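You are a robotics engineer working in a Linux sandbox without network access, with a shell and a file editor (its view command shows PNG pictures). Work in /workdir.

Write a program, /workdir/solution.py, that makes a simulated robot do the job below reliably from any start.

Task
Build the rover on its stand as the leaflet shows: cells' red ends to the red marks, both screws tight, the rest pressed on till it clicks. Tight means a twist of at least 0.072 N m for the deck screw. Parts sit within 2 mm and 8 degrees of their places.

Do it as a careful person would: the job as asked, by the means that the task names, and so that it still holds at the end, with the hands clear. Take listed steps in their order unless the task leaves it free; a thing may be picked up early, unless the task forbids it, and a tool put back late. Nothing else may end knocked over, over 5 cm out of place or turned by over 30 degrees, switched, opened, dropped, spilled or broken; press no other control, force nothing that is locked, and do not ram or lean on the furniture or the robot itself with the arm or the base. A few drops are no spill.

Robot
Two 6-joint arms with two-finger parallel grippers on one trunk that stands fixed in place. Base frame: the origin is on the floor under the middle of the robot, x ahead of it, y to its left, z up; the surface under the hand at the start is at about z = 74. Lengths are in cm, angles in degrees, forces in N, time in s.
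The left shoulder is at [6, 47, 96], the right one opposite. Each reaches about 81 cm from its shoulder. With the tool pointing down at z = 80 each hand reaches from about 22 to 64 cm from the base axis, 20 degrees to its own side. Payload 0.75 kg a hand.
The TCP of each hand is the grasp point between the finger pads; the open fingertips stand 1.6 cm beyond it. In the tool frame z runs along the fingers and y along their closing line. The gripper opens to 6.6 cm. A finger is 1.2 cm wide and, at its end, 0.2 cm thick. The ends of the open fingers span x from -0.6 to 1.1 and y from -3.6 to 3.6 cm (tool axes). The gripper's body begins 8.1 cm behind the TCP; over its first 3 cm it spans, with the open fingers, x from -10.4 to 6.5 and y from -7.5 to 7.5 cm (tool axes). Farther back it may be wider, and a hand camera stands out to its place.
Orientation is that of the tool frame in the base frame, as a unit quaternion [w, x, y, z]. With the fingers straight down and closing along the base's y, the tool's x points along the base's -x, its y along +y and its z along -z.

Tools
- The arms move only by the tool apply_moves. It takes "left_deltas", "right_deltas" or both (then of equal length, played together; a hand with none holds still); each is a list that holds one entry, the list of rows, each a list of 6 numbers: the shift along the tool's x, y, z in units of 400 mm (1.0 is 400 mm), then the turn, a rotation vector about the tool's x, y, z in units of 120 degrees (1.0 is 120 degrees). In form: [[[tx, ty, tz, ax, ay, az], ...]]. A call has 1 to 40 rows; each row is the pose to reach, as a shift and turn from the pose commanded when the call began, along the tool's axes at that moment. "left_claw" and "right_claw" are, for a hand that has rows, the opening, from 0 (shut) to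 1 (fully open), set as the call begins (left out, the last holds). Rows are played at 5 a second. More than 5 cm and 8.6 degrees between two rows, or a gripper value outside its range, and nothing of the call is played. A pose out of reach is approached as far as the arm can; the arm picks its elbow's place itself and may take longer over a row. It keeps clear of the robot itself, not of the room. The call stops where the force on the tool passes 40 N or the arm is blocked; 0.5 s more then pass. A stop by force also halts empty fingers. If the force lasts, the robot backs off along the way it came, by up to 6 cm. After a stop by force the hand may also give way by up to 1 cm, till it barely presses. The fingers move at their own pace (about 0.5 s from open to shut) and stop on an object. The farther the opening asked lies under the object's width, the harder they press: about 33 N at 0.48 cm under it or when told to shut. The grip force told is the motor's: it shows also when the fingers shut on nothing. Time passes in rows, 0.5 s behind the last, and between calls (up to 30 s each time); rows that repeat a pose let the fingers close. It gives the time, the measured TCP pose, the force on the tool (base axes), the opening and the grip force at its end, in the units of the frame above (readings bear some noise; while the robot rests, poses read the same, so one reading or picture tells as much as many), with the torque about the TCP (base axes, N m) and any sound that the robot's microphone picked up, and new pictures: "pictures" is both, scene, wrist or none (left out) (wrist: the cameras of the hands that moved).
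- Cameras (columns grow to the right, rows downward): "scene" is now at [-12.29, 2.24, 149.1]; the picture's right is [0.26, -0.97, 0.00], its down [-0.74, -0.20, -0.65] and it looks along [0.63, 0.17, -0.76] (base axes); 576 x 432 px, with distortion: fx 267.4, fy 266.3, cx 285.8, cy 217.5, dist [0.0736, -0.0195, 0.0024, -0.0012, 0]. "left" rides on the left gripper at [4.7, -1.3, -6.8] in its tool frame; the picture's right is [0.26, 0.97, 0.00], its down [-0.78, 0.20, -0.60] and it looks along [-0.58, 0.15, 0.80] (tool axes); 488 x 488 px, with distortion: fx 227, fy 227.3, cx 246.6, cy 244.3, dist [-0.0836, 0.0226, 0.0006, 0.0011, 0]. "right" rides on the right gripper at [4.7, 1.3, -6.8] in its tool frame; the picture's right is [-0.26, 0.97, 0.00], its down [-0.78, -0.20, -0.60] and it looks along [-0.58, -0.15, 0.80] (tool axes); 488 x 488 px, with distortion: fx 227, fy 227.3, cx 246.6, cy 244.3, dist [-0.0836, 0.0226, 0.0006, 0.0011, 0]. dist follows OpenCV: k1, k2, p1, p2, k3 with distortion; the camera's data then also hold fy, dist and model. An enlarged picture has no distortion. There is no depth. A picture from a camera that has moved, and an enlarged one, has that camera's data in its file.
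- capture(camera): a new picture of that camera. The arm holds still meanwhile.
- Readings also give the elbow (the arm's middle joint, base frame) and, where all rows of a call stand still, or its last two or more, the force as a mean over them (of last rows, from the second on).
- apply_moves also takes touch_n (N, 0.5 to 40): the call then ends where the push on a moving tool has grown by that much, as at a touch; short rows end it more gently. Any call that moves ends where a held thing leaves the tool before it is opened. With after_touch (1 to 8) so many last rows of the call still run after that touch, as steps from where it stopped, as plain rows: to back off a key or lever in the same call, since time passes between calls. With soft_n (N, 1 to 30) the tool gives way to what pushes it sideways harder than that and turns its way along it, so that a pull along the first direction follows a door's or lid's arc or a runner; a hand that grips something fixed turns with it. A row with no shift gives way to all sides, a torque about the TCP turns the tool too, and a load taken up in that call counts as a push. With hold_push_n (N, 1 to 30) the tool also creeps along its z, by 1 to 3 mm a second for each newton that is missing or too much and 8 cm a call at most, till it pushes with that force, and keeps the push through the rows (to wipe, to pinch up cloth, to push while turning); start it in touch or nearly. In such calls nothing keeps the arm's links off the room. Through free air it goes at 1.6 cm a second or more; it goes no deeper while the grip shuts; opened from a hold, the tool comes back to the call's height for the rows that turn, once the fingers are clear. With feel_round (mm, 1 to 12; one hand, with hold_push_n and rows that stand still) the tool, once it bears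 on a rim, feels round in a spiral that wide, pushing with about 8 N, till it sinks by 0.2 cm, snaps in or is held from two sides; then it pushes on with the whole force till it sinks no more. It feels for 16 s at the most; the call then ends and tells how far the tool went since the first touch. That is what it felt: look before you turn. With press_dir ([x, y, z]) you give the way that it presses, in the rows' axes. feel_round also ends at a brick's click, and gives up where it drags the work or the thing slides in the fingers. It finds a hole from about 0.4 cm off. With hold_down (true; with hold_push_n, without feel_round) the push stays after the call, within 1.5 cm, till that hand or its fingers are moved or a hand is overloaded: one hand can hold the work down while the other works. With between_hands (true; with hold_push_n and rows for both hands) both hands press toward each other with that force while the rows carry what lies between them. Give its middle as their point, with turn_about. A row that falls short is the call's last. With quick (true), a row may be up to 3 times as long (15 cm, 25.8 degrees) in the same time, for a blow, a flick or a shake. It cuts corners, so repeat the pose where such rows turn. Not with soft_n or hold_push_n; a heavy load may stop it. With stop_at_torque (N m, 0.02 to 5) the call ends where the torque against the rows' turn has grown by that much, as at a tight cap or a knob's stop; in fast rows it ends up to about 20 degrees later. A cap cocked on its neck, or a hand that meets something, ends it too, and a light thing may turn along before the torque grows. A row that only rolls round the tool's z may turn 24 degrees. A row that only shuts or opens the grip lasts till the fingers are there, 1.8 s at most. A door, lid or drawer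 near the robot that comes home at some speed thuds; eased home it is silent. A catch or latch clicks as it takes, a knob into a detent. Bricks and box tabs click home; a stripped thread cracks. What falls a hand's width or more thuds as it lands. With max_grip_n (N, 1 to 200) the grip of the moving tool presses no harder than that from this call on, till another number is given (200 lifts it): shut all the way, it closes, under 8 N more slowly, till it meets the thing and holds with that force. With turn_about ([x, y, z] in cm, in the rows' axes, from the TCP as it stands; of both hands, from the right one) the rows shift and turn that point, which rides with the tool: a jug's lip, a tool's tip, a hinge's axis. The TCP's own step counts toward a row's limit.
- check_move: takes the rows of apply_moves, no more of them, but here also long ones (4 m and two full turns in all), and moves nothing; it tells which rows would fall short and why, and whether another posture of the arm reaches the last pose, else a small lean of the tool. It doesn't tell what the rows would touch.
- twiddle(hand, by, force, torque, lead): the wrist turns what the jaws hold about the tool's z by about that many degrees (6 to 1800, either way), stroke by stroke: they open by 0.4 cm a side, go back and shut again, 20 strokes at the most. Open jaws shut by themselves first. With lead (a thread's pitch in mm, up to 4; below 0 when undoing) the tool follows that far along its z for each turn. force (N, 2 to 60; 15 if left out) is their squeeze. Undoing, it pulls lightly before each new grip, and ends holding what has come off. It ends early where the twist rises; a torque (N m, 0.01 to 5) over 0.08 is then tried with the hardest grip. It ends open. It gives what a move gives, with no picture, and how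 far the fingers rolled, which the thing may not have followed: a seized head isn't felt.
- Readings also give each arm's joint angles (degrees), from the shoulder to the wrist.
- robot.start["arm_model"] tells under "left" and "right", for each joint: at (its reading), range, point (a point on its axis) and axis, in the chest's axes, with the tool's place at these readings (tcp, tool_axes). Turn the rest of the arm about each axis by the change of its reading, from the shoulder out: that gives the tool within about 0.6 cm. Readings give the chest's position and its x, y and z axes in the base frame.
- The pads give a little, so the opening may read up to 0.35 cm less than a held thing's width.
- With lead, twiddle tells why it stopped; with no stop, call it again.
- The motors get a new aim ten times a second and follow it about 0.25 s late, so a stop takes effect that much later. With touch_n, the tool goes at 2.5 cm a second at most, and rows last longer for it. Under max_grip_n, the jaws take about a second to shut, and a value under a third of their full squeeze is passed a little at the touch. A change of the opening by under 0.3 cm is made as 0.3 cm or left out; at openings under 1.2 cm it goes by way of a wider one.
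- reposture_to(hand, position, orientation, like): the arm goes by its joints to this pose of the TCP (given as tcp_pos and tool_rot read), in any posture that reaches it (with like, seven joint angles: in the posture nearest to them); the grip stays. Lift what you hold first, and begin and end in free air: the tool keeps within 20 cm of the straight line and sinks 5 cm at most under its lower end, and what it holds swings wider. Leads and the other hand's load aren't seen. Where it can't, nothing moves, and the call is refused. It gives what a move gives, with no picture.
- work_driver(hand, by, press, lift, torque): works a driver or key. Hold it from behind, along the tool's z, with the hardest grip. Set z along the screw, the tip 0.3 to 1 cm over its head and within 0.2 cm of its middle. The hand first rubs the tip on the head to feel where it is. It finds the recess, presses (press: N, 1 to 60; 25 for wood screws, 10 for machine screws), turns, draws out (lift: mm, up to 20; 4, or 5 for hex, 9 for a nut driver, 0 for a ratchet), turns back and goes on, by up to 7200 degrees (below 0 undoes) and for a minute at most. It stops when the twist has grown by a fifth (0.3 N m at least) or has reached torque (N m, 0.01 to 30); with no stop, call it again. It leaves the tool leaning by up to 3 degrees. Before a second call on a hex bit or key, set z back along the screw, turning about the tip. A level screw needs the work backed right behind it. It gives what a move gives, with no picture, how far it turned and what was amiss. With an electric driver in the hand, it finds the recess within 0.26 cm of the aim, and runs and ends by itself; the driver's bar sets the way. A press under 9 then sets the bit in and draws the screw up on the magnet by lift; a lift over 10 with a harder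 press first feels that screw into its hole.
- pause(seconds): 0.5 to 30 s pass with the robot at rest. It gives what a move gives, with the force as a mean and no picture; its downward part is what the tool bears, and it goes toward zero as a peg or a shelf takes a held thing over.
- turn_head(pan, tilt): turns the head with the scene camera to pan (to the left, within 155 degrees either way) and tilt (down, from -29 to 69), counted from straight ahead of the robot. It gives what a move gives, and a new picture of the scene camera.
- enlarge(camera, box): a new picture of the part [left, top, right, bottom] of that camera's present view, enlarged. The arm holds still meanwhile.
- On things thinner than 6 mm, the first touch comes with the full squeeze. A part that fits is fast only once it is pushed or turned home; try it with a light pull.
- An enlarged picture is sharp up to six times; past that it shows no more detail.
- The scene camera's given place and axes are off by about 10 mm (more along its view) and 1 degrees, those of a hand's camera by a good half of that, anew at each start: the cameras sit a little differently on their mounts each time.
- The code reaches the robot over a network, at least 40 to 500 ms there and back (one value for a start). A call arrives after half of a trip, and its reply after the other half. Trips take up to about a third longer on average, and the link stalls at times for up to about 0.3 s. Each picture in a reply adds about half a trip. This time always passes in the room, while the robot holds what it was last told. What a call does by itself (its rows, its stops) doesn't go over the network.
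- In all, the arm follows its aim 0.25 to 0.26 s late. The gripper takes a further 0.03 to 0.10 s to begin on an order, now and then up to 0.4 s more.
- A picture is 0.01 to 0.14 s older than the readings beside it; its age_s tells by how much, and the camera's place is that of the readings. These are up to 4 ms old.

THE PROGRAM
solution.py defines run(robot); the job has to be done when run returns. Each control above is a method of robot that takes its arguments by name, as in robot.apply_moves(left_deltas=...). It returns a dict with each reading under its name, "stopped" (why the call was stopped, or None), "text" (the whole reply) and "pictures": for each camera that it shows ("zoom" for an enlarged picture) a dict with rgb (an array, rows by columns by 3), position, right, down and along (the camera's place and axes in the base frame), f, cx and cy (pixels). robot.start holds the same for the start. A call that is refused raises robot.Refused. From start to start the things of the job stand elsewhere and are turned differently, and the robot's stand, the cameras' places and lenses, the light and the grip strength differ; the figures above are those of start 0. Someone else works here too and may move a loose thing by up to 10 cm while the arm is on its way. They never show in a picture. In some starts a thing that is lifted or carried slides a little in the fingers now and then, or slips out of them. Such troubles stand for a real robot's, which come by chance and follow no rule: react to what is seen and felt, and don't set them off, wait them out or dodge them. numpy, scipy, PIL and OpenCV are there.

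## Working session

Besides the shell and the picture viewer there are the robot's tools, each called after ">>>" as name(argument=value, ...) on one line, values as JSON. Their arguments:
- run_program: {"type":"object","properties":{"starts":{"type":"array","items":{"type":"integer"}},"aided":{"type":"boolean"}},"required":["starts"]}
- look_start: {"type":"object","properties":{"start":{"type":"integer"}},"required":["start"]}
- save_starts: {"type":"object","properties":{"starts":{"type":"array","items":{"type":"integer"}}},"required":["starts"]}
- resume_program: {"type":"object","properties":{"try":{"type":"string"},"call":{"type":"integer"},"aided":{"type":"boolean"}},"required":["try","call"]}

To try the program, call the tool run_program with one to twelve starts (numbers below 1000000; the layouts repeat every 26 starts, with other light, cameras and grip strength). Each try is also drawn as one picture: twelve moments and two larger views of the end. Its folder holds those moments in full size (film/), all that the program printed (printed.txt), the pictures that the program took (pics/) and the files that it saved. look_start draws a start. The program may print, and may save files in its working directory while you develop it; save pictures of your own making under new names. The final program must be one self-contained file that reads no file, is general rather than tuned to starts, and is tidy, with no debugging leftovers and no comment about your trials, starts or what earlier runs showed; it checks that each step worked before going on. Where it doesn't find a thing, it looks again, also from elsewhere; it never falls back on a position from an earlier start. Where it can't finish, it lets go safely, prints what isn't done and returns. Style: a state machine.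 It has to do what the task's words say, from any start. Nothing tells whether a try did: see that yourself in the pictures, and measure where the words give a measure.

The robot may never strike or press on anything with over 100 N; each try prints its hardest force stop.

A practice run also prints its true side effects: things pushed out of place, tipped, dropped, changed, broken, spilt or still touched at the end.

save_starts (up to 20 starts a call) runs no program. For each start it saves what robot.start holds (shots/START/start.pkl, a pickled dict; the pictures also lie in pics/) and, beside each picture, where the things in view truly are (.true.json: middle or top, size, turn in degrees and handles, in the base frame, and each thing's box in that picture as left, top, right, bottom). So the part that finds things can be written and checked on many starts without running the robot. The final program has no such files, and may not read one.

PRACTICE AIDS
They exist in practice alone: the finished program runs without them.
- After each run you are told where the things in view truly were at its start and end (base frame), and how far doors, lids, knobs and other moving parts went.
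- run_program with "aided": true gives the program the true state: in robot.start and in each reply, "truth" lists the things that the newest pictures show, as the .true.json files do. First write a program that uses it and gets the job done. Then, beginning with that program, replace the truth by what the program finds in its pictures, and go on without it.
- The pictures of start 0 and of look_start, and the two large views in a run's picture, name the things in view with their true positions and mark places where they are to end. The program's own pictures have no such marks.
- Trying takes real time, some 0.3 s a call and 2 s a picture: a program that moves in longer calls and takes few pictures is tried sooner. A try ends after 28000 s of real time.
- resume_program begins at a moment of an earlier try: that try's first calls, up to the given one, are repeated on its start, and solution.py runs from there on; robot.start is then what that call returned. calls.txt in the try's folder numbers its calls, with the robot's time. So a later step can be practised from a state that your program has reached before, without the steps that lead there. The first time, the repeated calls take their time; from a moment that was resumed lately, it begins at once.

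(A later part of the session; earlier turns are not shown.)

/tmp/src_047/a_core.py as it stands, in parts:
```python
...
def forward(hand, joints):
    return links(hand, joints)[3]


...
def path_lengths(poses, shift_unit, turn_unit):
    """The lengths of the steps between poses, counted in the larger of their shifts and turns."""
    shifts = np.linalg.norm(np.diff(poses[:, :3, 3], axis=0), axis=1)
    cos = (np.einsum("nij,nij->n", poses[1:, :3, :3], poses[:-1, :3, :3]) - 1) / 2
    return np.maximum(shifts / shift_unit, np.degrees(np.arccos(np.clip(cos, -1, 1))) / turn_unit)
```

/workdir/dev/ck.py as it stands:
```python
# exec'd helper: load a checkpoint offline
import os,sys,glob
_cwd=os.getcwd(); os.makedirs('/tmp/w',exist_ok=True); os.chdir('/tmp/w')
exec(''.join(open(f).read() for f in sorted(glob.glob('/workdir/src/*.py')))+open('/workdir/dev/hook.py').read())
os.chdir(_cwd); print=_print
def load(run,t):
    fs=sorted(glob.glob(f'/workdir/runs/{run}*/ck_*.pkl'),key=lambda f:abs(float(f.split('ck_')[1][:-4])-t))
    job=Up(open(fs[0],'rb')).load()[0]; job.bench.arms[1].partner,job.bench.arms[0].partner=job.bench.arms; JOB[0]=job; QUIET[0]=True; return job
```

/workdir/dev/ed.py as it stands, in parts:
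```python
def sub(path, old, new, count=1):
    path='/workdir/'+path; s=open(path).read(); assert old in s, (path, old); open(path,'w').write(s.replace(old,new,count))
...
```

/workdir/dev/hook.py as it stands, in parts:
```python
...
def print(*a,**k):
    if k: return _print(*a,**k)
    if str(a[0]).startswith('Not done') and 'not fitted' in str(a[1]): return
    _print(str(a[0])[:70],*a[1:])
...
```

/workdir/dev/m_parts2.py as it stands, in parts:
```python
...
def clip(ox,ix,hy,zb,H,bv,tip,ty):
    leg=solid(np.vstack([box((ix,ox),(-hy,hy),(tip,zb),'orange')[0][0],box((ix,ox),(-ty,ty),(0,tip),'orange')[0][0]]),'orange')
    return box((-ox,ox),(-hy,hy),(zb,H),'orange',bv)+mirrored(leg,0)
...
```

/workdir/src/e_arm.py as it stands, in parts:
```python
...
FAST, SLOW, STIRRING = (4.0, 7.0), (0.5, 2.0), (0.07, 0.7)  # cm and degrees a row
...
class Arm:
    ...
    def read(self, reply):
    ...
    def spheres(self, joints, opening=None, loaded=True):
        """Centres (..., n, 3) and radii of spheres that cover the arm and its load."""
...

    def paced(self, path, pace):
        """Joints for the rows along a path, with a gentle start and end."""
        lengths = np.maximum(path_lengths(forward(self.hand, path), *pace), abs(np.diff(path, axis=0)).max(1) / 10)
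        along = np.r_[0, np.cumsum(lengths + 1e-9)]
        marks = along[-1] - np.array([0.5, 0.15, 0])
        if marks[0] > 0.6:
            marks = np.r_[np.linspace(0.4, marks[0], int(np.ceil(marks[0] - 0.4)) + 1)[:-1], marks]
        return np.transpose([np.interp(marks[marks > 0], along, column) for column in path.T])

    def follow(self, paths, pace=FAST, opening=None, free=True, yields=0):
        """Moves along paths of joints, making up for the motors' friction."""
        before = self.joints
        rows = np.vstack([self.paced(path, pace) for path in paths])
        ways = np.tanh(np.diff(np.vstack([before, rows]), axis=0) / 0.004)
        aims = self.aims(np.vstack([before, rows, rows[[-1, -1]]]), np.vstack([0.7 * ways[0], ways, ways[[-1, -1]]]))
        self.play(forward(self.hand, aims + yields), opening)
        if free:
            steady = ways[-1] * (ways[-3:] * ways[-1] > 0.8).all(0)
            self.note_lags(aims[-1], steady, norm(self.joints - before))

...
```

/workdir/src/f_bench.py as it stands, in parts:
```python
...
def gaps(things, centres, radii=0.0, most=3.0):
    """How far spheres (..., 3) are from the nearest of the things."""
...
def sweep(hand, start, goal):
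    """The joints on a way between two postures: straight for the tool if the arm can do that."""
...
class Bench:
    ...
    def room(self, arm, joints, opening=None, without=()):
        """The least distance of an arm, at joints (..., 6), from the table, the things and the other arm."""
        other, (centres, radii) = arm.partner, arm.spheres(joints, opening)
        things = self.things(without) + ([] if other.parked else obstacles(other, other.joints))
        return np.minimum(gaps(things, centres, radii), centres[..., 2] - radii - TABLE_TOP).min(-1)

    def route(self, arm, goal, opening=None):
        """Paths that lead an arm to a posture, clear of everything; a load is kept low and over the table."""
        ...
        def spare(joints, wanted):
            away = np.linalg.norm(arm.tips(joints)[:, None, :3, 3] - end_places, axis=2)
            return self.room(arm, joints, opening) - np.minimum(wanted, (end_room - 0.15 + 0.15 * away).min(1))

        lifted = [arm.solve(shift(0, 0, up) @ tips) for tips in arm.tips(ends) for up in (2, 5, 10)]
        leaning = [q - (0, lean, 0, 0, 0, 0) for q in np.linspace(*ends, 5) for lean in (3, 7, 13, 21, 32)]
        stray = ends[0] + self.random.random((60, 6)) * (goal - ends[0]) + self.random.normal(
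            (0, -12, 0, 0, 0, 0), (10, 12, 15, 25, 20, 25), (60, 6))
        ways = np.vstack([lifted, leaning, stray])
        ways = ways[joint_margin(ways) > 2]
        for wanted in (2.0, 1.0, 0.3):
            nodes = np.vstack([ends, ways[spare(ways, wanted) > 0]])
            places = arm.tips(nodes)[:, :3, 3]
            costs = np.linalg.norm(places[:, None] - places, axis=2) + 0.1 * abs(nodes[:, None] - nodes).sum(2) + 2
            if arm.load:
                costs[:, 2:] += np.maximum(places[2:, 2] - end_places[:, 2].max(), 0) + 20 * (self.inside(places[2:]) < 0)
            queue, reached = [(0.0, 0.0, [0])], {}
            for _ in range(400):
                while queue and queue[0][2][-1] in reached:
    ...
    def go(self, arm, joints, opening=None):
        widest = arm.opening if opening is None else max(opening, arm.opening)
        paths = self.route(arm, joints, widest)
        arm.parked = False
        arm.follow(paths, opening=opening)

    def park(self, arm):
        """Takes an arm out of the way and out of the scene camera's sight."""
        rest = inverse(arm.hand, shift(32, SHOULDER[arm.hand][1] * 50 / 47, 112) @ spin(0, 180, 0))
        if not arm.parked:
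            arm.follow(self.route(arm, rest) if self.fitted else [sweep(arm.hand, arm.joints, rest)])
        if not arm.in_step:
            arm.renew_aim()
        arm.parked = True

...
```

```bash
cd /workdir; cat > /tmp/p.py <<'E'
exec(open('/workdir/dev/ed.py').read())
sub('src/e_arm.py','''    def paced(self, path, pace):
        """Joints for the rows along a path, with a gentle start and end."""
        lengths = np.maximum(path_lengths(forward(self.hand, path), *pace), abs(np.diff(path, axis=0)).max(1) / 10)
        along = np.r_[0, np.cumsum(lengths + 1e-9)]
''','''    def paced(self, path, pace, room):
        """Joints for the rows along a path, with a gentle start and end, and slower where there is little room."""
        lengths = np.maximum(path_lengths(forward(self.hand, path), *pace), abs(np.diff(path, axis=0)).max(1) / 10)
        if room:
            lengths /= np.clip(ndimage.minimum_filter1d(room(path), 9)[1:] / 3.2 - 0.25, 0.3, 1)
        along = np.r_[0, np.cumsum(lengths + 1e-9)]
''')
sub('src/e_arm.py','''    def follow(self, paths, pace=FAST, opening=None, free=True, yields=0):''','''    def follow(self, paths, pace=FAST, opening=None, free=True, yields=0, room=None):''')
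sub('src/e_arm.py','self.paced(path, pace) for','self.paced(path, pace, room) for')
sub('src/f_bench.py','np.minimum(gaps(things, centres, radii), centres','np.minimum(gaps(things, centres, radii, 4.0), centres')
sub('src/f_bench.py','''            return self.room(arm, joints, opening) - np.minimum(wanted, (end_room - 0.15 + 0.15 * away).min(1))
''','''            near_ends = (end_room - 0.15 + away * np.maximum(0.15, 0.035 * away)).min(1)
            return self.room(arm, joints, opening) - np.minimum(wanted, near_ends)
''')
sub('src/f_bench.py','for wanted in (2.0, 1.0, 0.3):','for wanted in (3.0, 2.0, 1.0, 0.3):')
sub('src/f_bench.py','''        arm.follow(paths, opening=opening)
''','''        arm.follow(paths, opening=opening, room=lambda path: self.room(arm, path, widest))
''')
sub('src/f_bench.py','''        if not arm.parked:
            arm.follow(self.route(arm, rest) if self.fitted else [sweep(arm.hand, arm.joints, rest)])
''','''        if not arm.parked and self.fitted:
            self.go(arm, rest)
        elif not arm.parked:
            arm.follow([sweep(arm.hand, arm.joints, rest)])
''')
E
python3 /tmp/p.py; grep -n "def follow\|def paced\|follow" dev/hook.py; grep -n -B3 -A3 "meet the other" runs/052_start16/notes.txt | cut -c1-330 | head -60; grep -l "meet the other" runs/*/notes.txt
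```

```text
654-watch t2079 w1203 wheel
655-   #346 built 0.83 sh0.07 [-0.02 -0.02  0.02 -0.02  0.05  0.3 ] n7 r0.8 0.2s
656-   #347 wheel 0.86 sh0.90 [ 0.   -0.01 -0.02  0.13 -1.25  0.15] n7 r0.9 0.1s
657:   > 985 apply_moves right hand out of reach, approached as far as the arm can: row 2 (row 2: the arm would meet the other arm; short by 0.5 cm and 0.0 degrees)
658:   > 987 apply_moves right hand out of reach, approached as far as the arm can: row 3 (row 3: the arm would meet the other arm; short by 1.1 cm and 0.0 degrees)
659-  !! Trouble('the right arm did not get where it was sent')
660-recover t2096 w1214 wheel
661-carry t2100 w1216 wheel
--
664-insert t2102 w1218 wheel
665-   #350 built 0.84 sh0.15 [ 0.01 -0.06  0.03  0.09  0.1   0.27] n7 r0.8 0.4s
666-  hold 13 [ 4.51 -3.41  0.38] 60
667:   > 996 apply_moves right hand out of reach, approached as far as the arm can: row 32 (row 32: the arm would meet the other arm; short by 1.4 cm and 1.0 degrees)
668-  !! Trouble('the right arm did not get where it was sent')
669-recover t2115 w1229 wheel
670-set_down t2123 w1232 wheel
--
687-   #361 built 0.50 sh0.74 [ 0.02 -0.01 -0.01 -0.01  0.08  0.38] n25 r0.8 0.7s
688-   #362 built 0.49 sh0.74 [ 0.01 -0.01 -0.   -0.01  0.01  0.33] n9 r0.8 0.5s
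689-   #363 built 0.50 sh0.73 [ 0.01 -0.01 -0.    0.01  0.02  0.39] n45 r2.4 0.9s
690:   > 1023 apply_moves right hand out of reach, approached as far as the arm can: row 2 (row 2: the arm would meet the other arm; short by 0.6 cm and 1.0 degrees)
691-   #364 built 0.81 sh0.19 [ 0.01 -0.04  0.02  0.13 -0.11  0.01] n7 r0.7 0.4s
692- R aim [0 0 0]: m [135  -5 -13] 0.2 F [-8 10  1] g 5.05 30.4  #364
693- R 0.65: m [86  9 33] 0.7 F [ 11 -16  -4] g 5.05 30.7  #364
runs/041_start0/notes.txt
runs/052_start16/notes.txt
```

```bash
cd /workdir; sed -n 630,760p runs/052_start16/notes.txt | grep -v "^   #" | cut -c1-170; grep -n "meet the other" runs/041_start0/notes.txt | cut -c1-200; sed -n 1,72p dev/hook.py | grep -n "torque.txt" 
```

```text
insert t1984 w1126 wheel
  hold 13 [ 4.51 -3.41  0.38] 60
 R aim [0 0 0]: m [139  -6   0] 0.3 F [ 13 -16  -4] g 5.07 29.5  #343
 R 0.65: m [85 -6  0] 0.4 F [ 13 -17  -3] g 5.07 30.0  #343
 R 0: m [ 61 -12  29] 1.2 F [  3 -11   2] g 5.07 30.1  #343
 R stir0.07: m [ 74 -13 -11] 0.7 F [ 3 -7  3] g 5.07 30.0  #343
 R stir0.13: m [ 73 -17 -12] 0.4 F [-10   8   2] g 5.07 30.0  #343
 R stir0.19: m [ 69 -11   0] 0.6 F [-8  9  2] g 5.07 29.9  #343
 R aim [0 0 0]: m [143  11   6] 0.3 F [-5  7  2] g 5.07 30.0  #345
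 R 0.65: m [89 -4 25] 0.4 F [ 12 -18  -5] g 5.07 30.2  #345
 R 0: m [ 69 -17  69] 1.1 F [-8  3  0] g 5.07 29.8  #345
 R stir0.07: m [79 -8 15] 0.3 F [-10   9   2] g 5.07 29.5  #345
 R stir0.13: m [78 -8 15] 0.3 F [-11   9   2] g 5.07 29.7  #345
 R stir0.19: m [ 76 -15  21] 0.4 F [-9 10  2] g 5.07 30.3  #345
watch t2079 w1203 wheel
   > 985 apply_moves right hand out of reach, approached as far as the arm can: row 2 (row 2: the arm would meet the other arm; short by 0.5 cm and 0.0 degrees)
   > 987 apply_moves right hand out of reach, approached as far as the arm can: row 3 (row 3: the arm would meet the other arm; short by 1.1 cm and 0.0 degrees)
  !! Trouble('the right arm did not get where it was sent')
recover t2096 w1214 wheel
carry t2100 w1216 wheel
insert t2102 w1218 wheel
  hold 13 [ 4.51 -3.41  0.38] 60
   > 996 apply_moves right hand out of reach, approached as far as the arm can: row 32 (row 32: the arm would meet the other arm; short by 1.4 cm and 1.0 degrees)
  !! Trouble('the right arm did not get where it was sent')
recover t2115 w1229 wheel
set_down t2123 w1232 wheel
CK call 1005
choose t2135 w1238 wheel
pick t2135 w1255 wheel left cost 1.7 direct True wheel tilt 9>18 w5.2 at [24.  8. 77.]
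carry t2171 w1264 wheel
insert t2184 w1271 wheel
  hold 13 [ 4.51 -3.41  0.38] 60
   > 1023 apply_moves right hand out of reach, approached as far as the arm can: row 2 (row 2: the arm would meet the other arm; short by 0.6 cm and 1.0 degrees)
 R aim [0 0 0]: m [135  -5 -13] 0.2 F [-8 10  1] g 5.05 30.4  #364
 R 0.65: m [86  9 33] 0.7 F [ 11 -16  -4] g 5.05 30.7  #364
 R 0: m [ 6  5 28] 0.1 F [ 1 -4 -1] g 5.05 30.0  #364
 R 8: m [-8 -1  5] 0.3 F [  8 -16   4] g 5.05 30.9  #364
 R 13: m [-14   3   6] 0.5 F [  5 -19   2] g 5.05 30.7  #364
   > 1038 apply_moves heard: snap, pop
 R 16: m [-26   5   9] 1.0 F [ -1 -12   0] g 5.05 30.5 snap, pop #364
   > 1039 apply_moves heard: snap
CK call 1044
choose t2243 w1310 wheel
pick t2243 w1312 wheel left cost 5.9 direct True wheel tilt 17>20 w1.88 at [52.  7. 77.]
carry t2262 w1319 wheel
insert t2271 w1325 wheel
  hold 16 [ 3.97 -2.57  0.32] 40
 R aim [0 0 0]: m [-135    1    2] 0.2 F [ 1  0 -4] g 1.71 33.2  #373
 R 0.65: m [-67   2  -2] 0.2 F [-10   7   0] g 1.71 32.7  #373
 R 0: m [ 5 13  1] 0.2 F [10 -2 -2] g 1.71 32.5  #373
 R 8: m [11 17 -2] 0.4 F [5 4 2] g 1.71 32.8  #373
   > 1075 apply_moves heard: snap
 R 13: m [31 20 -3] 0.9 F [-1 13  1] g 1.71 33.2 snap #373
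CK call 1081
choose t2326 w1363 
finish t2326 w1363 
887:   > 1353 apply_moves right hand out of reach, approached as far as the arm can: row 30 (row 30: the arm would meet the other arm; short by 1.3 cm and 8.0 degrees)
46:_play=Arm.play; TQ=open('torque.txt','w')
```

```bash
cd /workdir; cat src/g_plan.py
```

```text
# ---------------------------------------------------------------- planning how to handle a part

class Seat:
    """Where a part belongs on the rover, and how it gets there: along a way, of which the stroke lies in the fit.

    It is pressed at a spot of its frame, or poked at some; with a span, the fingers open that far and grip it there anew.
    If the fit leaves no room for the fingers, the part drops the last bit."""

    def __init__(self, kind, t, stroke, spot, way=-EZ, lean=(0, 0, 0), drop=0.0, pokes=None, span=0):
        self.kind, self.pose, self.stroke, self.way, self.thrust = kind, t, stroke, way, way + lean
        self.goal, self.spot, self.pokes = shift(*-drop * way) @ t, np.array(spot, float), pokes or [spot]
        self.span = span
        self.clicks = kind not in ("motor", "cell", "deck", "screw")
        self.tips_rover = kind in ("motor", "clip", "bumper", "deck", "screw", "antenna", "wheel")
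        self.burden = self.thrust * (19 if self.clicks else 8)  # N

    def rocks(self, force):
        """Turns that help the part home. One that is pressed from the side is not rocked in a way that lifts its mate."""
        sizes = abs(self.pose[:3, :3]) @ (SHAPES[self.kind].high - SHAPES[self.kind].low)
        return [sign * axis * np.clip(14 / abs(sizes @ np.cross(axis, self.way)), 1.3, force / 4.5)
                for axis in ((EX, EY) if self.way[2] else (EZ,)) for sign in (-1, 1)]


SEATS = [Seat("motor", shift(3.6, 3.975, 1.125), 0.8, (0, 0.2, 1.125)),
         Seat("motor", shift(-3.6, 3.975, 1.125) @ spin(0, 180, 0), 0.8, (0, 0.2, -1.125)),
         *[Seat("clip", shift(3.6 * side, 2.2, 0), 2.3, (0, 0, 2.7), lean=(0, -0.1, 0), pokes=[(0, 0, 2.7), (0.5 * side, 0, 2.7)])
           for side in (1, -1)],
         Seat("cell", shift(0, -1.0, 0.925) @ spin(0, 0, 180), 0.4, (0, 0, 0.925), drop=0.45),
         Seat("cell", shift(0, -4.1, 0.925), 0.4, (0, 0, 0.925), drop=0.45),
         Seat("bumper", shift(0, -6.4, 0), 0.95, (0, -0.6, 0.6), lean=(0, 0.15, 0), span=1.4),
         Seat("deck", shift(0, 0, DECK_TOP), 0.85, (0, 0.5, 0)),
         *[Seat("screw", shift(x, y, DECK_TOP + SCREW_RISE), 0.8, (0, 0, 0.41)) for x, y in SCREW_HOLES],
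         Seat("controller", shift(0, 0.89, DECK_TOP), 0.6, (0, 0, 1.17), lean=(0, -0.05, 0)),
         Seat("shield", shift(0, 0.6, DECK_TOP + 1.0), 0.6, (0, 0, 1.8), lean=(0, -0.05, 0)),
         Seat("sonar", shift(0, -4.89, DECK_TOP), 0.7, (0, 0.13, 3.12), lean=(0, 0.15, 0)),
         Seat("antenna", shift(0, 5.08, DECK_TOP), 0.8, (0, 0, 6.0)),
         Seat("red dome", shift(2, -3.1, DECK_TOP), 0.7, (0, 0, 2.0)),
         Seat("green dome", shift(-2, -3.1, DECK_TOP), 0.7, (0, 0, 2.0)),
         *[Seat("wheel", spin(0, 90 - 90 * side, 0) @ shift(5.55, 5.95, 1.125 * side), 1.1, (1.88, 0, 0), -side * EX,
                (0, 0, -0.25)) for side in (1, -1)]]

# Spots of parts, in their frames, on which a hand can hold the rover down.
HOLDS = {"chassis": [(x, y, 0) for x in (-4.35, 4.35) for y in (-3.7, -2.5, -0.8, 0.3)],
         "deck": [(x, y, 0) for x, y in ((-0.7, -2.5), (0.7, -2.5), (0, -2.9), (-1.6, -1.7), (1.6, -1.7), (0, -0.2))],
         "shield": [(0, -0.35, 1.8)]}

# For each kind: the middle of a grip, the line on which the fingers close, the width there, and how poor a grip it is.
DOME_GRIPS = [((0, 0, 1.1), EX, 1.3, 0), ((0, 0, 1.0), EZ, 2.0, 1.5)]
GRIPS = {
    "motor": [((0, y, z), EX, 1.87, abs(y - 0.1)) for y in (0.1, 0.8, -1.6) for z in (0.35, -0.35)]
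    + [((0, 0.1, 0), EZ, 2.25, 0.5)],
    "clip": [((0, 0, 1.9), EX, 3.4, 0), ((0, 0, 2.45), EY, 1.2, 0.3)] + [((x, 0, 1.35), EZ, 2.7, 1.5) for x in (-1.5, 1.5)],
    "cell": [((x, 0, 0), EY, 1.85, 0.5 * abs(x)) for x in (0, -1, 1, -2.2, 2.2)],
    "bumper": [((x, -1.27, 1.2), EY, 0.625, 1) for x in (-0.17, 0.17, -2.4, 2.4)]
    + [((x, -0.44, 0.7), EY, 2.28, 0) for x in (-4.2, 4.2)] + [((x, 0.1, 0.7), EX, 1.4, 0.7) for x in (-4.2, 4.2)],
    "deck": [((0, y, -0.3), EX, 5.79, 0.5 * abs(y - 0.3)) for y in (0.3, -1.2, 1.8, -3.5, 4.1)],
    "screw": [((0, 0, 0.2), EX, 0.9, 0), ((0, 0, -0.43), EZ, 1.68, 2.5)],
    "controller": [((0, y, 0.65), EX, 3.8, 0.6 * abs(y)) for y in (0, -1.5, 1.5)] + [((0, 0, 0.65), EY, 5.6, 0.7)],
    "shield": [((0, 0, 0.75), EX, 3.4, 0), ((0, 0, 1.1), EY, 3.52, 0.3)],
    "sonar": [((0, 0, 0.6), EX, 2.78, 0), ((0, 0.13, 1.9), EX, 4.5, 0.4), ((0, 0.13, 1.56), EZ, 3.12, 1.5)],
    "red dome": DOME_GRIPS, "green dome": DOME_GRIPS,
    "antenna": [((0, 0, 1.1), EX, 1.57, 0), ((0, 0, 2.7), EX, 0.55, 3)],
    "wheel": [((0.93, 0, 0), EY, 5.2, 0), ((0.94, 0, 1.3), EX, 1.88, 1.0)]}
BITES = ((0, 0.25, 0), (0, 0.55, 0.2), (0, 0.02, 0.8), (0.25, 0.2, 0.5), (-0.25, 0.2, 0.5))  # sideways, deep, how poor
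SIGHT = unit((-4.4, 0, 8.5))  # from a hand's camera to its fingertips, in their frame
PICK_SLACK, RELEASE_SLACK, HELD_GIVE, APPROACH = 1.1, 0.5, 0.12, 4.0
RELAY_COST, AWKWARD, STRAY_FORCE, STRAY_SLOPE = 5.0, 9.0, 3.5, 0.25
DRIVER_WIDTH, DRIVER_LIFT, DRIVER_WEIGHT = 4.2, 7.5, 3.0


def symmetries(kind):
    if kind in ROUND:
        return np.array([spin(*ROUND[kind] * angle) for angle in range(0, 360, 15)])
    return np.array([spin(0, 0, angle) for angle in ((0, 180) if kind in ("clip", "shield") else (0,))])


class Grasps:
    """Ways to hold a kind of part, as poses of the fingertips in the part's frame.

    Each has a width, a cost, and a depth by which the fingers may seem to cut into other things."""

    def __init__(self, kind, poses, widths, costs, gives):
        self.kind, self.poses, self.widths, self.costs, self.gives = kind, poses, widths, costs, gives

    def around(self, t):
        """The poses (symmetry, grasp) of the fingertips on a part at a pose."""
        return t @ symmetries(self.kind)[:, None] @ self.poses

    def with_that_of(self, arm):
        return Grasps(self.kind, np.vstack([self.poses, inv(arm.held())[None]]), np.r_[self.widths, arm.opening + 0.1],
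                      np.r_[self.costs, 0], np.r_[self.gives, HELD_GIVE])

    def likeness(self, grasp):
        """How alike each of the grasps is to another, from 0 to 1."""
        apart = np.linalg.norm(self.poses[:, :3, 3] - grasp[:3, 3], axis=1)
        return np.exp(-apart - 3 * np.linalg.norm(self.poses[:, :3, 2] - grasp[:3, 2], axis=1))


@functools.cache
def grasps_of(kind):
    found = []
    for middle, across, width, poor in GRIPS[kind]:
        base = pose(np.c_[np.roll(across, -1), across, np.roll(across, 1)], middle)
        for flip, angle, (side, deep, worse) in itertools.product((0, 180), range(0, 360, 10), BITES):
            found.append((base @ spin(0, angle, 0) @ spin(0, 0, flip) @ shift(side, 0, deep), width, poor + worse, 0.03))
    columns = [np.array(column) for column in zip(*found)]
    if kind in ("screw", "antenna"):  # seen along their axes, these don't show how they sit
        columns[2] += 3 * ramp((abs(columns[0][:, 2, :3] @ SIGHT) - 0.7) / 0.25)
    keep = gaps([Thing(kind, np.eye(4))], *hand_spheres(columns[0], columns[1] + 0.1)).min(1) > -0.03
    return Grasps(kind, *[column[keep] for column in columns])


def way_in(tips):
    """The way on which fingertips come down to their poses: half along the fingers, half from above."""
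    return APPROACH * unit(tips[..., :3, 2] - EZ)


def backed(tips, way):
    out = tips.copy()
    out[..., :3, 3] -= way
    return out


def over_table(tips, opening):
    """How high the lowest corner of the fingertips is over the table."""
    return tips[..., 2, 3] - 0.5 * abs(tips[..., 2, 0]) - (opening / 2 + 0.15) * abs(tips[..., 2, 1]) - TABLE_TOP


def shortfall(room, wanted, weight):
    return np.where(room < 0, np.inf, weight * ramp(1 - room / wanted) ** 2)


def hand_costs(arm, tips, openings, things, lead_in, gives=0.03, slack=0.0):
    """How awkward it is for an arm to work at poses (..., 4, 4) of its fingertips; infinite where it can't.

    The hand comes and goes on its usual way, and also on a lead-in, with the fingers closer by the slack."""
    shape, tips = tips.shape[:-2], tips.reshape(-1, 4, 4)
    openings, gives = (np.broadcast_to(values, shape).ravel() for values in (openings, gives))
    costs = np.full(len(tips), np.inf)
    lowest = over_table(tips, openings) + gives
    body = (tips[:, 2, :3] @ HAND_SPHERES[:, :3].T - HAND_SPHERES[:, 3]).min(1) + tips[:, 2, 3] - TABLE_TOP
    live = np.nonzero((lowest > 0) & (body > 0))[0]
    ways = [way_in(tips[live]), np.broadcast_to(lead_in, (len(live), 3))]
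    joints = arm.solve(np.array([tips[live]] + [backed(tips[live], way) for way in ways]))
    margin = joint_margin(joints).min(0)
    found = (shortfall(margin, 12, 3) + shortfall(margin, 4, 8) + shortfall(lowest[live], 0.2, 1.5)
             + shortfall(body[live] - 0.4, 1.7, 4) + 0.6 * (1 + tips[live, 2, 2])
             + 4 * ramp((0.8 - tips[live, 2, :3] @ unit(arm.mount[:3, 3])) / 0.5) ** 2)
    if things:
        some = np.nonzero(found < np.inf)[0]
        room = np.inf
        for way, closer in zip(ways, (0, slack)):
            centres, radii = arm.spheres(joints[0, some], openings[live[some]] - closer, False)
            for share in (0, 0.2, 0.5, 1):
                room = np.minimum(room, gaps(things, centres - way[some, None] * share, radii))
        found[some] += (shortfall(room[:, radii == 0].min(1) + gives[live[some]], 0.4, 5)
                        + shortfall(room[:, radii > 0].min(1) - 0.2, 1.9, 7))
    costs[live] = found
    return costs.reshape(shape)


def easiest(arms, tips, openings, penalties, things, lead_in=-2.5 * EZ):
    """Of many poses of the fingertips the least awkward one for any of some arms, as cost, arm and index."""
    best, (openings, penalties) = (np.inf, None, None), np.broadcast_arrays(openings, penalties, tips[:, 0, 0])[:2]
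    for arm in arms:
        costs = hand_costs(arm, tips, openings, (), lead_in) + penalties
        for some in np.array_split(np.argsort(costs), len(costs) // 300 + 1):
            if costs[some[0]] >= best[0]:
                break
            found = hand_costs(arm, tips[some], openings[some], things, lead_in) + penalties[some]
            if found.min() < best[0]:
                best = found.min(), arm, some[found.argmin()]
    return best


class Options:
    """For each arm and grasp, the cheapest of some variants of a pose of the fingertips.

    Obstacles are taken into account only for those that come into question."""

    def __init__(self, bench, tips, openings, penalties, gives, things, lead_in=-2.5 * EZ, slack=0.0):
        self.bench, self.tips, self.things, self.lead_in, self.slack = bench, tips, things, lead_in, slack
        self.openings, self.penalties, self.gives = (np.broadcast_to(values, tips.shape[:2]) for values in (
            np.minimum(openings, FULL_OPENING), penalties, gives))
        self.all = np.array([hand_costs(arm, tips, self.openings, (), lead_in, gives) for arm in bench.arms]) + penalties
        self.costs, self.checked, self.extra = self.all.min(1), np.zeros(self.all.shape, bool), np.zeros(self.all.shape)

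    def check(self, side, grasp, rest):
        """Whether the best variant of a grasp was checked already; if not, the most promising options now are."""
        if self.checked[side, self.all[side, :, grasp].argmin(), grasp]:
            return True
        promise = np.where(self.checked[side], np.inf, self.all[side] + rest)
        promise[self.all[side, :, grasp].argmin(), grasp] = -1
        order = np.argsort(promise.ravel())[:60]
        some = np.unravel_index(order[promise.ravel()[order] < np.inf], promise.shape)
        self.all[side][some] = self.penalties[some] + self.extra[side][some] + hand_costs(
            self.bench.arms[side], self.tips[some], self.openings[some], self.things, self.lead_in, self.gives[some],
            self.slack)
        self.checked[side][some], self.costs = True, self.all.min(1)
        return False

    def disfavour(self, side, tips, cost):
        """Gives an extra cost to the options with an arm's fingertips near a pose. False if they had it already."""
        alike = np.linalg.norm((self.tips - tips)[..., :3, :] * [1, 1, 1, 0.3], axis=(2, 3)) < 0.6
        more = np.maximum(cost * alike - self.extra[side], 0)
        self.extra[side] += more
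        self.all[side] += more
        self.costs = self.all.min(1)
        return more.any()

    def chosen(self, side, grasp):
        variant = self.all[side, :, grasp].argmin()
        return self.tips[variant, grasp], self.openings[variant, grasp]


def pick_options(bench, part, grasps, shunned, things):
    """The grasps on a lying part, also askew: it then turns into line as the fingers close."""
    straight = grasps.around(part.pose)
    tips, askew = [], np.repeat([0, -12, 12, -24, 24], len(straight))[:, None]
    for angle in askew[::len(straight), 0]:
        tips.append(straight.copy())
        tips[-1][..., :3, :3] = turn(0, 0, angle) @ straight[..., :3, :3]
    tips = np.concatenate(tips)
    penalties = grasps.costs + abs(askew) / 6 + 8 * tips[..., 2, 1] ** 2 + 2 * sum(map(grasps.likeness, shunned))
    return Options(bench, tips, grasps.widths + PICK_SLACK + abs(askew) * (0.02 + 0.008 * grasps.widths), penalties,
                   grasps.gives, things)


def pick_cost(bench, part, things):
    """How awkward it is to get any proper grasp on a part among things."""
    options = pick_options(bench, part, grasps_of(part.kind), (), things)
    while options.costs.min() < np.inf and not options.check(*np.unravel_index(options.costs.argmin(), options.costs.shape), 0):
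        pass
    return options.costs.min()


def holding_options(bench, arm, grasps):
    """The one option of an arm that holds a part already, by the last of the grasps."""
    options = Options(bench, grasps.around(arm.tips() @ arm.held())[:1], arm.opening, np.inf, 0, ())
    options.checked[:], options.costs[bench.arms.index(arm), -1] = True, 0
    return options


def free_places(bench, part, count):
    """Places on the table that are well clear of everything else, spread out and near to the arms."""
    places = np.array(list(itertools.product(np.arange(24, 56.0), np.arange(-50, 51.0), [TABLE_TOP + 0.6])))
    places = places[bench.inside(places) > 0.5 * part.shape.radius - 2]
    room = gaps(bench.things([part]), places, most=7.0)
    chosen = []
    while len(chosen) < count and len(places):
        best = (room - 0.05 * places[:, 0] - 0.03 * abs(places[:, 1])).argmax()
        chosen.append(places[best] - 0.6 * EZ)
        apart = np.linalg.norm(places - places[best], axis=1) > 8
        places, room = places[apart], room[apart]
    return chosen


class Plan:
    """The next move with a part: to its seat if one grasp will do for that, else to a place on the table."""

    def __init__(self, bench, part, seat, relays, shunned):
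        self.part, self.cost, grasps = part, np.inf, grasps_of(part.kind)
        holder = next((arm for arm in bench.arms if arm.load is part), None)
        grasps = grasps.with_that_of(holder) if holder else grasps
        self.picks = (holding_options(bench, holder, grasps) if holder
                      else pick_options(bench, part, grasps, shunned, bench.things()))
        penalties = 2 * grasps.costs + 4 * sum(map(grasps.likeness, shunned))
        self.stops = [Options(bench, grasps.around(bench.rover @ seat.goal), grasps.widths + RELEASE_SLACK, penalties,
                              grasps.gives, bench.things([part]), bench.rover[:3, :3] @ seat.way * (seat.stroke + 1.5),
                              RELEASE_SLACK)]
        if relays:
            self.add_stops(bench, grasps)
        for _ in range(300):
            moves = self.cheapest()
            if not moves or (all([options.check(side, grasp, rest) for options, side, grasp, rest in moves])
                             and self.leaves_room(bench, seat, *moves[-1][1:3])):
                break
        else:
            return
        if moves:
            (_, side, grasp, rest), (stop, *_) = moves[:2]
            self.arm, self.cost = bench.arms[side], self.picks.costs[side, grasp] + rest[grasp]
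            self.grasp, self.width = grasps.poses[grasp], grasps.widths[grasp]
            tips, self.opening = self.picks.chosen(side, grasp)
            self.pick = inv(part.pose) @ tips
            self.goal, self.direct = stop.chosen(side, grasp)[0] @ inv(self.grasp), stop is self.stops[0]

    def leaves_room(self, bench, seat, side, grasp):
        """Whether a way of fitting the part stands; one that keeps the other hand from holding the rover gets dearer."""
        stop, (tips, opening) = self.stops[0], self.stops[0].chosen(side, grasp)
        if not seat.tips_rover:
            return True
        hold, _ = holding_pose(bench, bench.arms[side], [backed(tips, stop.lead_in), tips], opening,
                               apply(bench.rover @ seat.pose, seat.spot), seat.burden)
        return hold is not None or not stop.disfavour(side, tips, 14 if seat.clicks else 7)

    def add_stops(self, bench, grasps):
        kind, others = self.part.kind, bench.things([self.part])
        for place in free_places(bench, self.part, 9):
            for rest, risk in TABLE_RESTS[kind]:
                for t in yawed(kind, [rest], place, 20):
                    room = gaps(others, apply(t, SHAPES[kind].hull)).min()
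                    if room > 1:
                        tips = grasps.around(t)
                        tips = tips if upright(kind, t) or kind not in ROUND else tips[::12]
                        self.stops.append(Options(bench, tips, grasps.widths + PICK_SLACK,
                                                  grasps.costs + risk + (3 - room) / 4, grasps.gives, others))

    def cheapest(self):
        """The cheapest chain of pickings and settings down, each as options, arm, grasp and the cost of the rest."""
        costs = np.array([stop.costs for stop in self.stops])
        onward = [np.r_[0, np.full(len(costs) - 1, np.inf)]]
        for _ in range(2 if len(costs) > 1 else 0):
            carried = (costs + onward[-1][:, None, None]).min(0)
            onward.append(np.r_[0, RELAY_COST + (costs[1:] + carried).min((1, 2))])
        moves, source = [], self.picks
        for later in onward[::-1]:
            options = costs + later[:, None, None]
            total = source.costs + options.min(0)
            if total.min() == np.inf:
                return None
            side, grasp = np.unravel_index(total.argmin(), total.shape)
            stop = self.stops[options[:, side, grasp].argmin()]
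            moves += [(source, side, grasp, options.min(0)[side]), (stop, side, grasp, source.costs[side])]
            if stop is self.stops[0]:
                return moves
            source = stop


class Shift:
    """A plan to pinch a part anyhow and put it down at a free place, where it is easier to get at."""

    def __init__(self, bench, part, holder=None):
        self.part, self.width, self.direct = part, None, False
        if holder:
            self.cost, self.arm, tips, self.opening = 0, holder, holder.tips(), holder.opening + PICK_SLACK
            part.pose = tips @ holder.held()
        else:
            self.cost, self.arm, tips, self.opening = self.pinch(bench, part, bench.things())
        places, others = free_places(bench, part, 9), bench.things([part])
        if self.cost == np.inf or not places:
            self.cost = np.inf
            return
        self.pick = self.grasp = inv(part.pose) @ tips
        to_plumb = Rotation.align_vectors([-EZ], [tips[:3, 2]])[0].as_rotvec(degrees=True)
        for share in (0, 0.33, 0.67, 1):
            tipped = spin(*share * to_plumb) @ part.pose
            points = apply(tipped, part.shape.hull)
            foot = np.r_[points.mean(0)[:2], min(points[:, 2].min(), over_table(tipped @ self.grasp, self.opening) + TABLE_TOP)]
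            goals = np.array([shift(*place) @ spin(0, 0, yaw) @ shift(*-foot) @ tipped
                              for place in places for yaw in range(0, 360, 10)])
            room = np.array([gaps(others, apply(t, part.shape.hull)).min() for t in goals])
            cost, _, best = easiest([self.arm], goals @ self.grasp, self.opening, shortfall(room - 0.5, 2.5, 4), others)
            if cost < np.inf:
                self.goal = goals[best]
                return
        self.cost = np.inf

    @staticmethod
    def pinch(bench, part, things):
        """The least awkward of many pinches on the middles of a part's pieces, as cost, arm, pose and opening."""
        random, sizes = bench.random, np.diff(part.shape.bounds, axis=1)[:, 0]
        middles = np.vstack([(part.shape.bounds.mean(1) + share * sizes * np.eye(3)[sizes.argmax(1)])[sizes.min(1) > 0.3]
                             for share in (0, 0, -0.25, 0.25)])
        low, high = np.array([(-180, 115, -35, -0.3, 0.1, 1.3), (360, 180, 35, 0.3, 0.55, FULL_OPENING)])

        def poses(choices):
            """Each choice holds three angles, two depths of the bite, the opening, a half turn and a piece."""
            tips = np.tile(np.eye(4), (len(choices), 1, 1))
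            tips[:, :3, :3] = Rotation.from_euler("ZYZ", choices[:, :3] + choices[:, 6:7] * EZ, degrees=True).as_matrix()
            tips[:, :3, 3] = apply(part.pose, choices[:, 7:]) + (tips[:, :3, [0, 2]] @ choices[:, 3:5, None])[..., 0]
            return tips

        def best_of(arm, choices):
            tips = poses(choices)
            across = abs(tips[:, :3, 1] @ part.pose[:3, :3])
            if part.kind in ROUND:
                across = np.c_[across @ ROUND[part.kind], np.linalg.norm(across * (1 - ROUND[part.kind]), axis=1)]
            bite = np.minimum(choices[:, 4], 0.55 - abs(choices[:, 3])) + 0.15 * (part.kind not in ROUND or part.kind == "screw")
            penalties = (8 * (1 - across.max(1)) + 8 * tips[:, 2, 1] ** 2 + 0.15 * choices[:, 5] + 16 * ramp(1 - bite / 0.45) ** 2
                         + 0.3 * np.linalg.norm(choices[:, 7:] - part.shape.centre, axis=1))
            cost, _, best = easiest([arm], tips, choices[:, 5], penalties, things)
            return cost, choices[best or 0]

        def drawn_by_lot(count):
            return np.c_[random.uniform(low, high, (count, 6)), random.choice((0, 180), count), random.choice(middles, count)]

        found = []
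        for arm in bench.arms:
            choices = drawn_by_lot(30000)
            margins = joint_margin(arm.solve(poses(choices)))
            angles = random.choice(choices[margins >= min(-4, np.quantile(margins, 0.98)), :3], len(choices))
            cost, choice = best_of(arm, np.c_[angles, choices[:, 3:]])
            for scale in (1, 0.6, 0.3, 0.15) * int(cost < np.inf):
                choices = np.tile(choice, (1500, 1))
                choices[1:, :6] += scale * random.normal(0, (12, 6, 10, 0.15, 0.1, 0.5), (1499, 6))
                choices[:, :6] = np.clip(choices[:, :6], low, high)
                cost, choice = best_of(arm, choices)
            found.append((cost, arm, poses(choice[None])[0], choice[5]))
        return min(found, key=lambda option: option[0])


def shift_plan(bench, part):
    """The best plan to shift a part, or, if that makes it much easier, first one that is in the way."""
    plan = Shift(bench, part)
    for other in sorted(bench.loose, key=lambda other: norm(other.centre - part.centre)):
        if plan.cost > AWKWARD and other is not part and norm(other.centre - part.centre) < 20 and other.shifts < 2:
            if Shift.pinch(bench, part, bench.things([other]))[0] + 3 < plan.cost:
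                first = Shift(bench, other)
                if first.cost < plan.cost:
                    return first
    return plan


def best_plan(bench, parts, seat, shunned=()):
    """The best plan for any of some like parts; grasps like the shunned ones are avoided."""
    best = min((Plan(bench, part, seat, False, shunned) for part in parts), key=lambda plan: plan.cost)
    if best.cost > RELAY_COST + 3:
        best = min([best] + [Plan(bench, part, seat, True, shunned) for part in parts], key=lambda plan: plan.cost)
    for part in parts:
        if best.cost == np.inf:
            holder = next((arm for arm in bench.arms if arm.load is part), None)
            best = Shift(bench, part, holder) if holder else shift_plan(bench, part)
    if best.cost == np.inf:
        raise Trouble(f"there is no way to bring the {seat.kind} to its place")
    return best


def pressing_pose(arms, points, penalties, way, things):
    """The easiest pose of shut fingertips that press along a way on one of some points, as cost, arm, pose and point."""
    angles = np.array(list(itertools.product(range(0, 360, 20), (0, 14, 28, 40, 50, 60), range(0, 360, 30))))
    tips = np.tile(np.eye(4), (len(angles), 1, 1))
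    tips[:, :3, :3] = (Rotation.align_vectors([way], [EZ])[0] * Rotation.from_euler("ZYZ", angles, degrees=True)).as_matrix()
    tips[:, :3, 3] = -np.clip(3 * tips[:, :3, 0] @ way, -0.5, 0.5)[:, None] * tips[:, :3, 0]
    awkward = angles[:, 1] ** 2 / 900 + 3 * abs(tips[:, :3, 1] @ way)
    placed = np.concatenate([shift(*point) @ tips for point in points])
    cost, arm, best = easiest(arms, backed(placed, 0.45 * way), 0, np.add.outer(penalties, awkward).ravel(), things, 2 * way)
    return (cost, arm, placed[best], best // len(tips)) if arm else (cost, None, None, None)


def holding_spots(bench):
    return np.array([apply(thing.pose, spot) for thing in bench.fitted for spot in HOLDS.get(thing.kind, ())])


def holding_pose(bench, arm, poses, opening, place, force):
    """Where and how hard the other hand holds the rover down while an arm goes through some poses and presses at a place.

    The force, in the rover's frame, may stray; it must not tip the rover over any edge of what the stand bears."""
    spots, place = holding_spots(bench), apply(inv(bench.rover), place)
    outward, reach = BORNE[:, :2], BORNE[:, 2]
    forces = force + STRAY_FORCE * np.vstack([normals(force), -normals(force)])
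    moments = ((place[2] + 0.3) * forces[:, :2] @ outward.T - forces[:, 2:] * (outward @ place[:2] - reach)).max(0)
    local = apply(inv(bench.rover), spots)
    levers = reach - local[:, :2] @ outward.T - STRAY_SLOPE * (local[:, 2:] + 0.3)
    needed = np.maximum(moments / np.maximum(levers, 0.3), 0).max(1)
    things = bench.things() + [thing for tips in poses + [backed(poses[-1], way_in(poses[-1]))]
                               for thing in obstacles(arm, arm.solve(tips), opening)]
    _, helper, tips, best = pressing_pose([arm.partner], spots, needed / 3 + 6 * ramp(0.6 - levers.min(1)), -EZ, things)
    return (tips, np.clip(needed[best] + 5, 10, 22)) if helper else (None, 0)


def clamping_poses(bench, arm, seat):
    """Poses in which an arm grips the middle of the bumper's bar, one finger midway between the posts, as cost and pose."""
    things, tilts = [thing for thing in bench.things() if thing.kind != seat.kind], np.arange(-5, 16, 2.5)
    for yaw in (0, 180):
        tips = np.array([bench.rover @ seat.pose @ shift(0, -1.27, 3.2) @ spin(0, 0, yaw) @ spin(0, 180 - tilt, 0)
                         @ shift(0.19, 0, 2.2) for tilt in tilts])
        cost, _, best = easiest([arm], tips, seat.span, abs(tilts - 5) / 5, things)
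        yield cost, tips[best or 0]


def poking_pose(bench, seat, spot):
    """The arm and the pose with which to press on a spot of a part, best so that the other hand can hold the rover."""
    found, way = [], bench.rover[:3, :3] @ seat.way
    for arm in bench.arms:
        for cost, tips in clamping_poses(bench, arm, seat) if seat.span else [
                pressing_pose([arm], [spot], [0], way, bench.things())[::2]]:
            if cost < np.inf:
                unheld = seat.tips_rover and holding_pose(bench, arm, [tips], seat.span, spot, seat.burden)[0] is None
                found.append((cost + 14 * unheld + bench.random.random(), arm, tips))
    return min(found, key=lambda option: option[0], default=(0, None, None))[1:]


def driving_pose(bench, arm, grasp, head, start):
    """The easiest pose of the driver with its bit on a screw's head for an arm that comes from some joints, and its cost.

    The wrist should not swing the driver about on the way, and the elbow should stay bent."""
    poses = np.array([shift(*head) @ spin(0, 0, yaw) for yaw in range(0, 360, 5)])
    joints = np.nan_to_num(arm.solve(poses @ grasp))
    penalties = (abs(joints - start)[:, 3:].max(1) / 70) ** 2 + 2 * ramp((65 - joints[:, 2]) / 30) ** 2
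    cost, _, best = easiest([arm], poses @ grasp, DRIVER_WIDTH, penalties, bench.things([bench.driver]))
    return poses[best or 0], cost


def driver_grasp(bench, heads):
    """An arm and a grasp on the driver's side with which it gets to the screws, and from which its camera sees the bit."""
    found = []
    for arm, yaw, tilt, height, bite in itertools.product(bench.arms, range(0, 360, 90), range(40, 95, 10), (13.3, 15.3),
                                                          (0.9, 1.5)):
        grasp = shift(0, 0, height) @ spin(0, 0, yaw) @ spin(0, 180 - tilt, 0) @ spin(0, 0, 180) @ shift(0, 0, bite)
        eye = apply(grasp, arm.mount[:3, 3])
        cost = hand_costs(arm, (bench.driver.pose @ grasp)[None], FULL_OPENING, bench.things(), -DRIVER_LIFT * EZ)[0]
        cost += 8 * ramp((0.26 - abs(eye[:2]).max() / eye[2]) / 0.08) + (1.5 - bite)
        driver = bench.driver.pose
        for head in heads:
            if cost < np.inf:
                driver, more = driving_pose(bench, arm, grasp, head, arm.solve(driver @ grasp))
                cost += more
        found.append((cost, arm, grasp))
    cost, arm, grasp = min(found, key=lambda option: option[0])
    if cost == np.inf:
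        raise Trouble("there is no way to bring the driver to the screws")
    return arm, grasp
```

```bash
cd /workdir; sed -n 46,56p dev/hook.py | cut -c1-260; for c in 985 987 996 1023; do head -$c runs/052_start16/calls.txt | grep -c apply_moves; done; wc -l runs/052_start16/torque.txt; grep -c apply_moves runs/052_start16/calls.txt; cat > dev/t51.py <<'E'
exec(open('/workdir/dev/ck.py').read())
np.set_printoptions(precision=1,suppress=True,linewidth=200)
job=load('052_start16',2135); b=job.bench
rows=np.loadtxt('/workdir/runs/052_start16/torque.txt')
J={}
for n,r in enumerate(rows):
    J[int(r[0])]=r[7:13]
    if len(J)==2 and n>len(rows)-130:
        c0,r0=b.arms[0].spheres(J[0],5.2,False); c1,r1=b.arms[1].spheres(J[1],0,False)
        d=cdist(c0,c1)-r0[:,None]-r1
        if d.min()<6: i,j=np.unravel_index(d.argmin(),d.shape); print(n+1,int(r[0]),round(d.min(),2),i,j,len(r0),r[1:7]-r[7:13])
E
python3 dev/t51.py | awk '{k=$3; if(k!=p) print; p=k}' | head -60
```

```text
_play=Arm.play; TQ=open('torque.txt','w')
def play(self,aims,opening=None,**o):
    t=_play(self,aims,opening,**o); h=self.hand
    print(HANDS.index(h),*np.r_[inverse(h,self.aim),self.joints,LAST[h+'_wrist_force'],LAST[h+'_torque']].round(3),file=TQ,flush=True); return t
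Arm.play=play

import sys,types,glob,io
def brief(t): return ' | '.join(l for l in t.split('\n') if l and not re.match('(left|right)_|chest|head |time_s|(left|right) joints allow|stops so far',l))
class Proxy:
    def __init__(s,r): s.r=r; s.start=r.start; s.Refused=r.Refused
    def __getattr__(s,n):
711
713
717
735
774 runs/052_start16/torque.txt
787
666 1 3.13 134 19 141 [-0.3 -0.5 -0.4 -0.9 -0.4  0.2]
667 1 3.49 1 128 141 [-0.2 -0.2 -0.7 -0.3 -0.1  0.1]
668 1 3.56 1 128 141 [ 0.1 -0.3 -0.6 -0.   0.3 -0.1]
669 1 3.78 1 16 141 [ 0.   0.  -0.8 -0.1  0.2  0.1]
670 1 3.7 1 16 141 [ 0.1  2.3  0.8  1.7 -0.6 -0.5]
671 1 3.69 1 16 141 [ 0.1  1.   0.6  0.8 -0.5  0.1]
672 0 3.72 1 128 141 [-0.2 -2.8 -0.5 -0.1 -0.1 -0.2]
673 0 3.62 1 128 141 [-0.1 -0.2 -0.7  0.1  0.1 -0.1]
674 0 3.58 1 128 141 [-0.  -1.6 -1.3  0.2  0.5 -0.2]
675 0 3.8 1 128 141 [ 0.  -0.5 -0.5 -0.2 -0.1  0. ]
676 0 3.75 1 128 141 [ 0.1 -3.2  0.3 -0.4 -0.6  0.3]
677 0 3.68 1 74 141 [-0.2 -3.   0.  -0.6 -0.   0.3]
678 0 3.54 1 74 141 [-0.6 -2.7  0.1 -0.5  0.3  0.1]
679 0 3.49 1 74 141 [-1.  -0.4 -0.1 -0.6  1.1  0.1]
680 0 3.4 1 74 141 [-0.7  0.4 -1.6 -0.   1.7 -0.2]
681 0 3.46 1 74 141 [-0.6  0.2 -1.2 -0.2  1.1  0. ]
682 0 3.49 1 74 141 [-0.6  0.3 -1.2  0.1  1.2 -0.1]
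683 0 3.39 1 74 141 [-0.1 -1.7 -0.4 -0.1  0.1  0.2]
684 0 3.19 1 128 141 [ 0.1 -0.2 -1.2  0.   0.4 -0.2]
685 0 3.6 1 128 141 [-0.2  0.2 -1.9  0.3  1.  -0.3]
686 0 3.97 1 16 141 [-0.1 -0.6 -0.1 -0.2 -0.3  0.3]
687 0 3.81 1 128 141 [ 0.2 -3.3  0.3 -0.3 -0.6  0.3]
688 0 3.61 1 128 141 [ 0.1 -2.9 -0.5 -0.   0.1 -0. ]
689 0 3.85 1 128 141 [-0.  -0.4 -0.6 -0.1  0.2 -0. ]
690 0 3.74 1 74 141 [-0.3 -3.  -0.1 -0.2 -0.1  0.1]
691 0 3.55 0 16 141 [-0.6 -2.6 -0.  -0.2  0.4  0.2]
692 0 3.46 0 16 141 [-1.  -0.4  0.3 -0.7  0.6  0.3]
693 0 3.65 1 74 141 [-0.6 -0.  -0.8 -0.3  0.8  0. ]
694 0 3.66 1 74 141 [-0.5 -0.2 -0.6 -0.2  0.5  0.2]
695 0 3.61 1 74 141 [-0.6 -0.1 -0.7  0.1  0.5 -0.3]
696 0 3.62 1 74 141 [ 0.  -1.8 -0.4 -0.2 -0.1  0.2]
697 0 3.66 1 16 141 [ 0.2 -0.1 -1.3 -0.2  0.5 -0.1]
698 0 3.77 1 128 141 [-0.   0.2 -1.9 -0.1  1.  -0.3]
699 1 3.57 1 128 141 [ 0.  -1.7  0.  -0.5 -0.   0.7]
700 1 3.54 1 128 141 [-0.  -5.6  1.2  1.3  0.5 -2.1]
701 1 3.44 1 128 141 [-0.  -3.6  0.5  1.1  0.1 -1.9]
702 1 3.43 1 128 141 [-0.  -7.6  1.9  2.3  0.6 -3.7]
706 1 3.5 134 19 141 [ -2.7  12.  -12.4   0.9   1.8  -2. ]
720 1 2.49 12 128 141 [-0.  -0.4 -0.5 -0.7  0.   0.3]
721 1 3.35 12 128 141 [ 0.2 -0.4 -0.4 -0.7 -0.2  0.5]
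722 1 3.25 12 128 141 [ 0.2 -3.2 -0.4 -1.2 -0.1  1.3]
723 1 3.56 12 128 141 [ 0.2 -0.1 -0.6 -0.7 -0.   0.9]
724 1 3.61 12 128 141 [ 0.1  2.2  0.9  1.6 -0.8 -0.3]
725 1 3.6 12 128 141 [ 0.1  0.8  0.5  1.  -0.6  0.1]
726 0 3.42 12 74 141 [-0.1 -3.3  0.1 -0.3 -0.2  0.1]
727 0 3.5 12 74 141 [-0.  -3.1  0.  -0.3 -0.1 -0.2]
728 0 3.26 12 74 141 [ 0.1 -0.3 -0.4 -0.3  0.3 -0.1]
729 0 3.28 12 74 141 [-0.1 -0.2 -1.2 -0.1  0.4 -0.1]
730 0 3.3 12 74 141 [-0.1 -0.3 -1.3  0.1  0.5 -0.5]
731 0 3.31 12 74 141 [-0.2 -2.8 -0.4 -0.1  0.2 -0.1]
732 0 3.15 12 74 141 [-0.3 -2.9 -0.  -0.2  0.1  0.1]
733 0 3.1 12 74 141 [-0.5 -0.6 -0.2 -0.5  0.6 -0. ]
734 0 2.93 12 74 141 [-1.2  0.4  0.1 -0.7  1.3 -0.2]
735 0 2.94 12 74 141 [-2.   0.   0.2 -1.2  1.9 -0.2]
737 0 3.02 12 74 141 [-0.  -1.7 -0.4 -0.  -0.  -0.3]
738 0 3.03 12 74 141 [-0.1 -1.7 -0.4 -0.  -0.  -0.1]
739 0 1.53 13 19 141 [ 0.1 -2.6 -1.  -0.   0.3 -0. ]
740 1 1.42 13 19 141 [ 0.  -1.7 -0.3 -0.2  0.1 -0. ]
741 1 2.22 13 16 141 [ 0.  -3.6  0.2 -0.7  0.   0.7]
```

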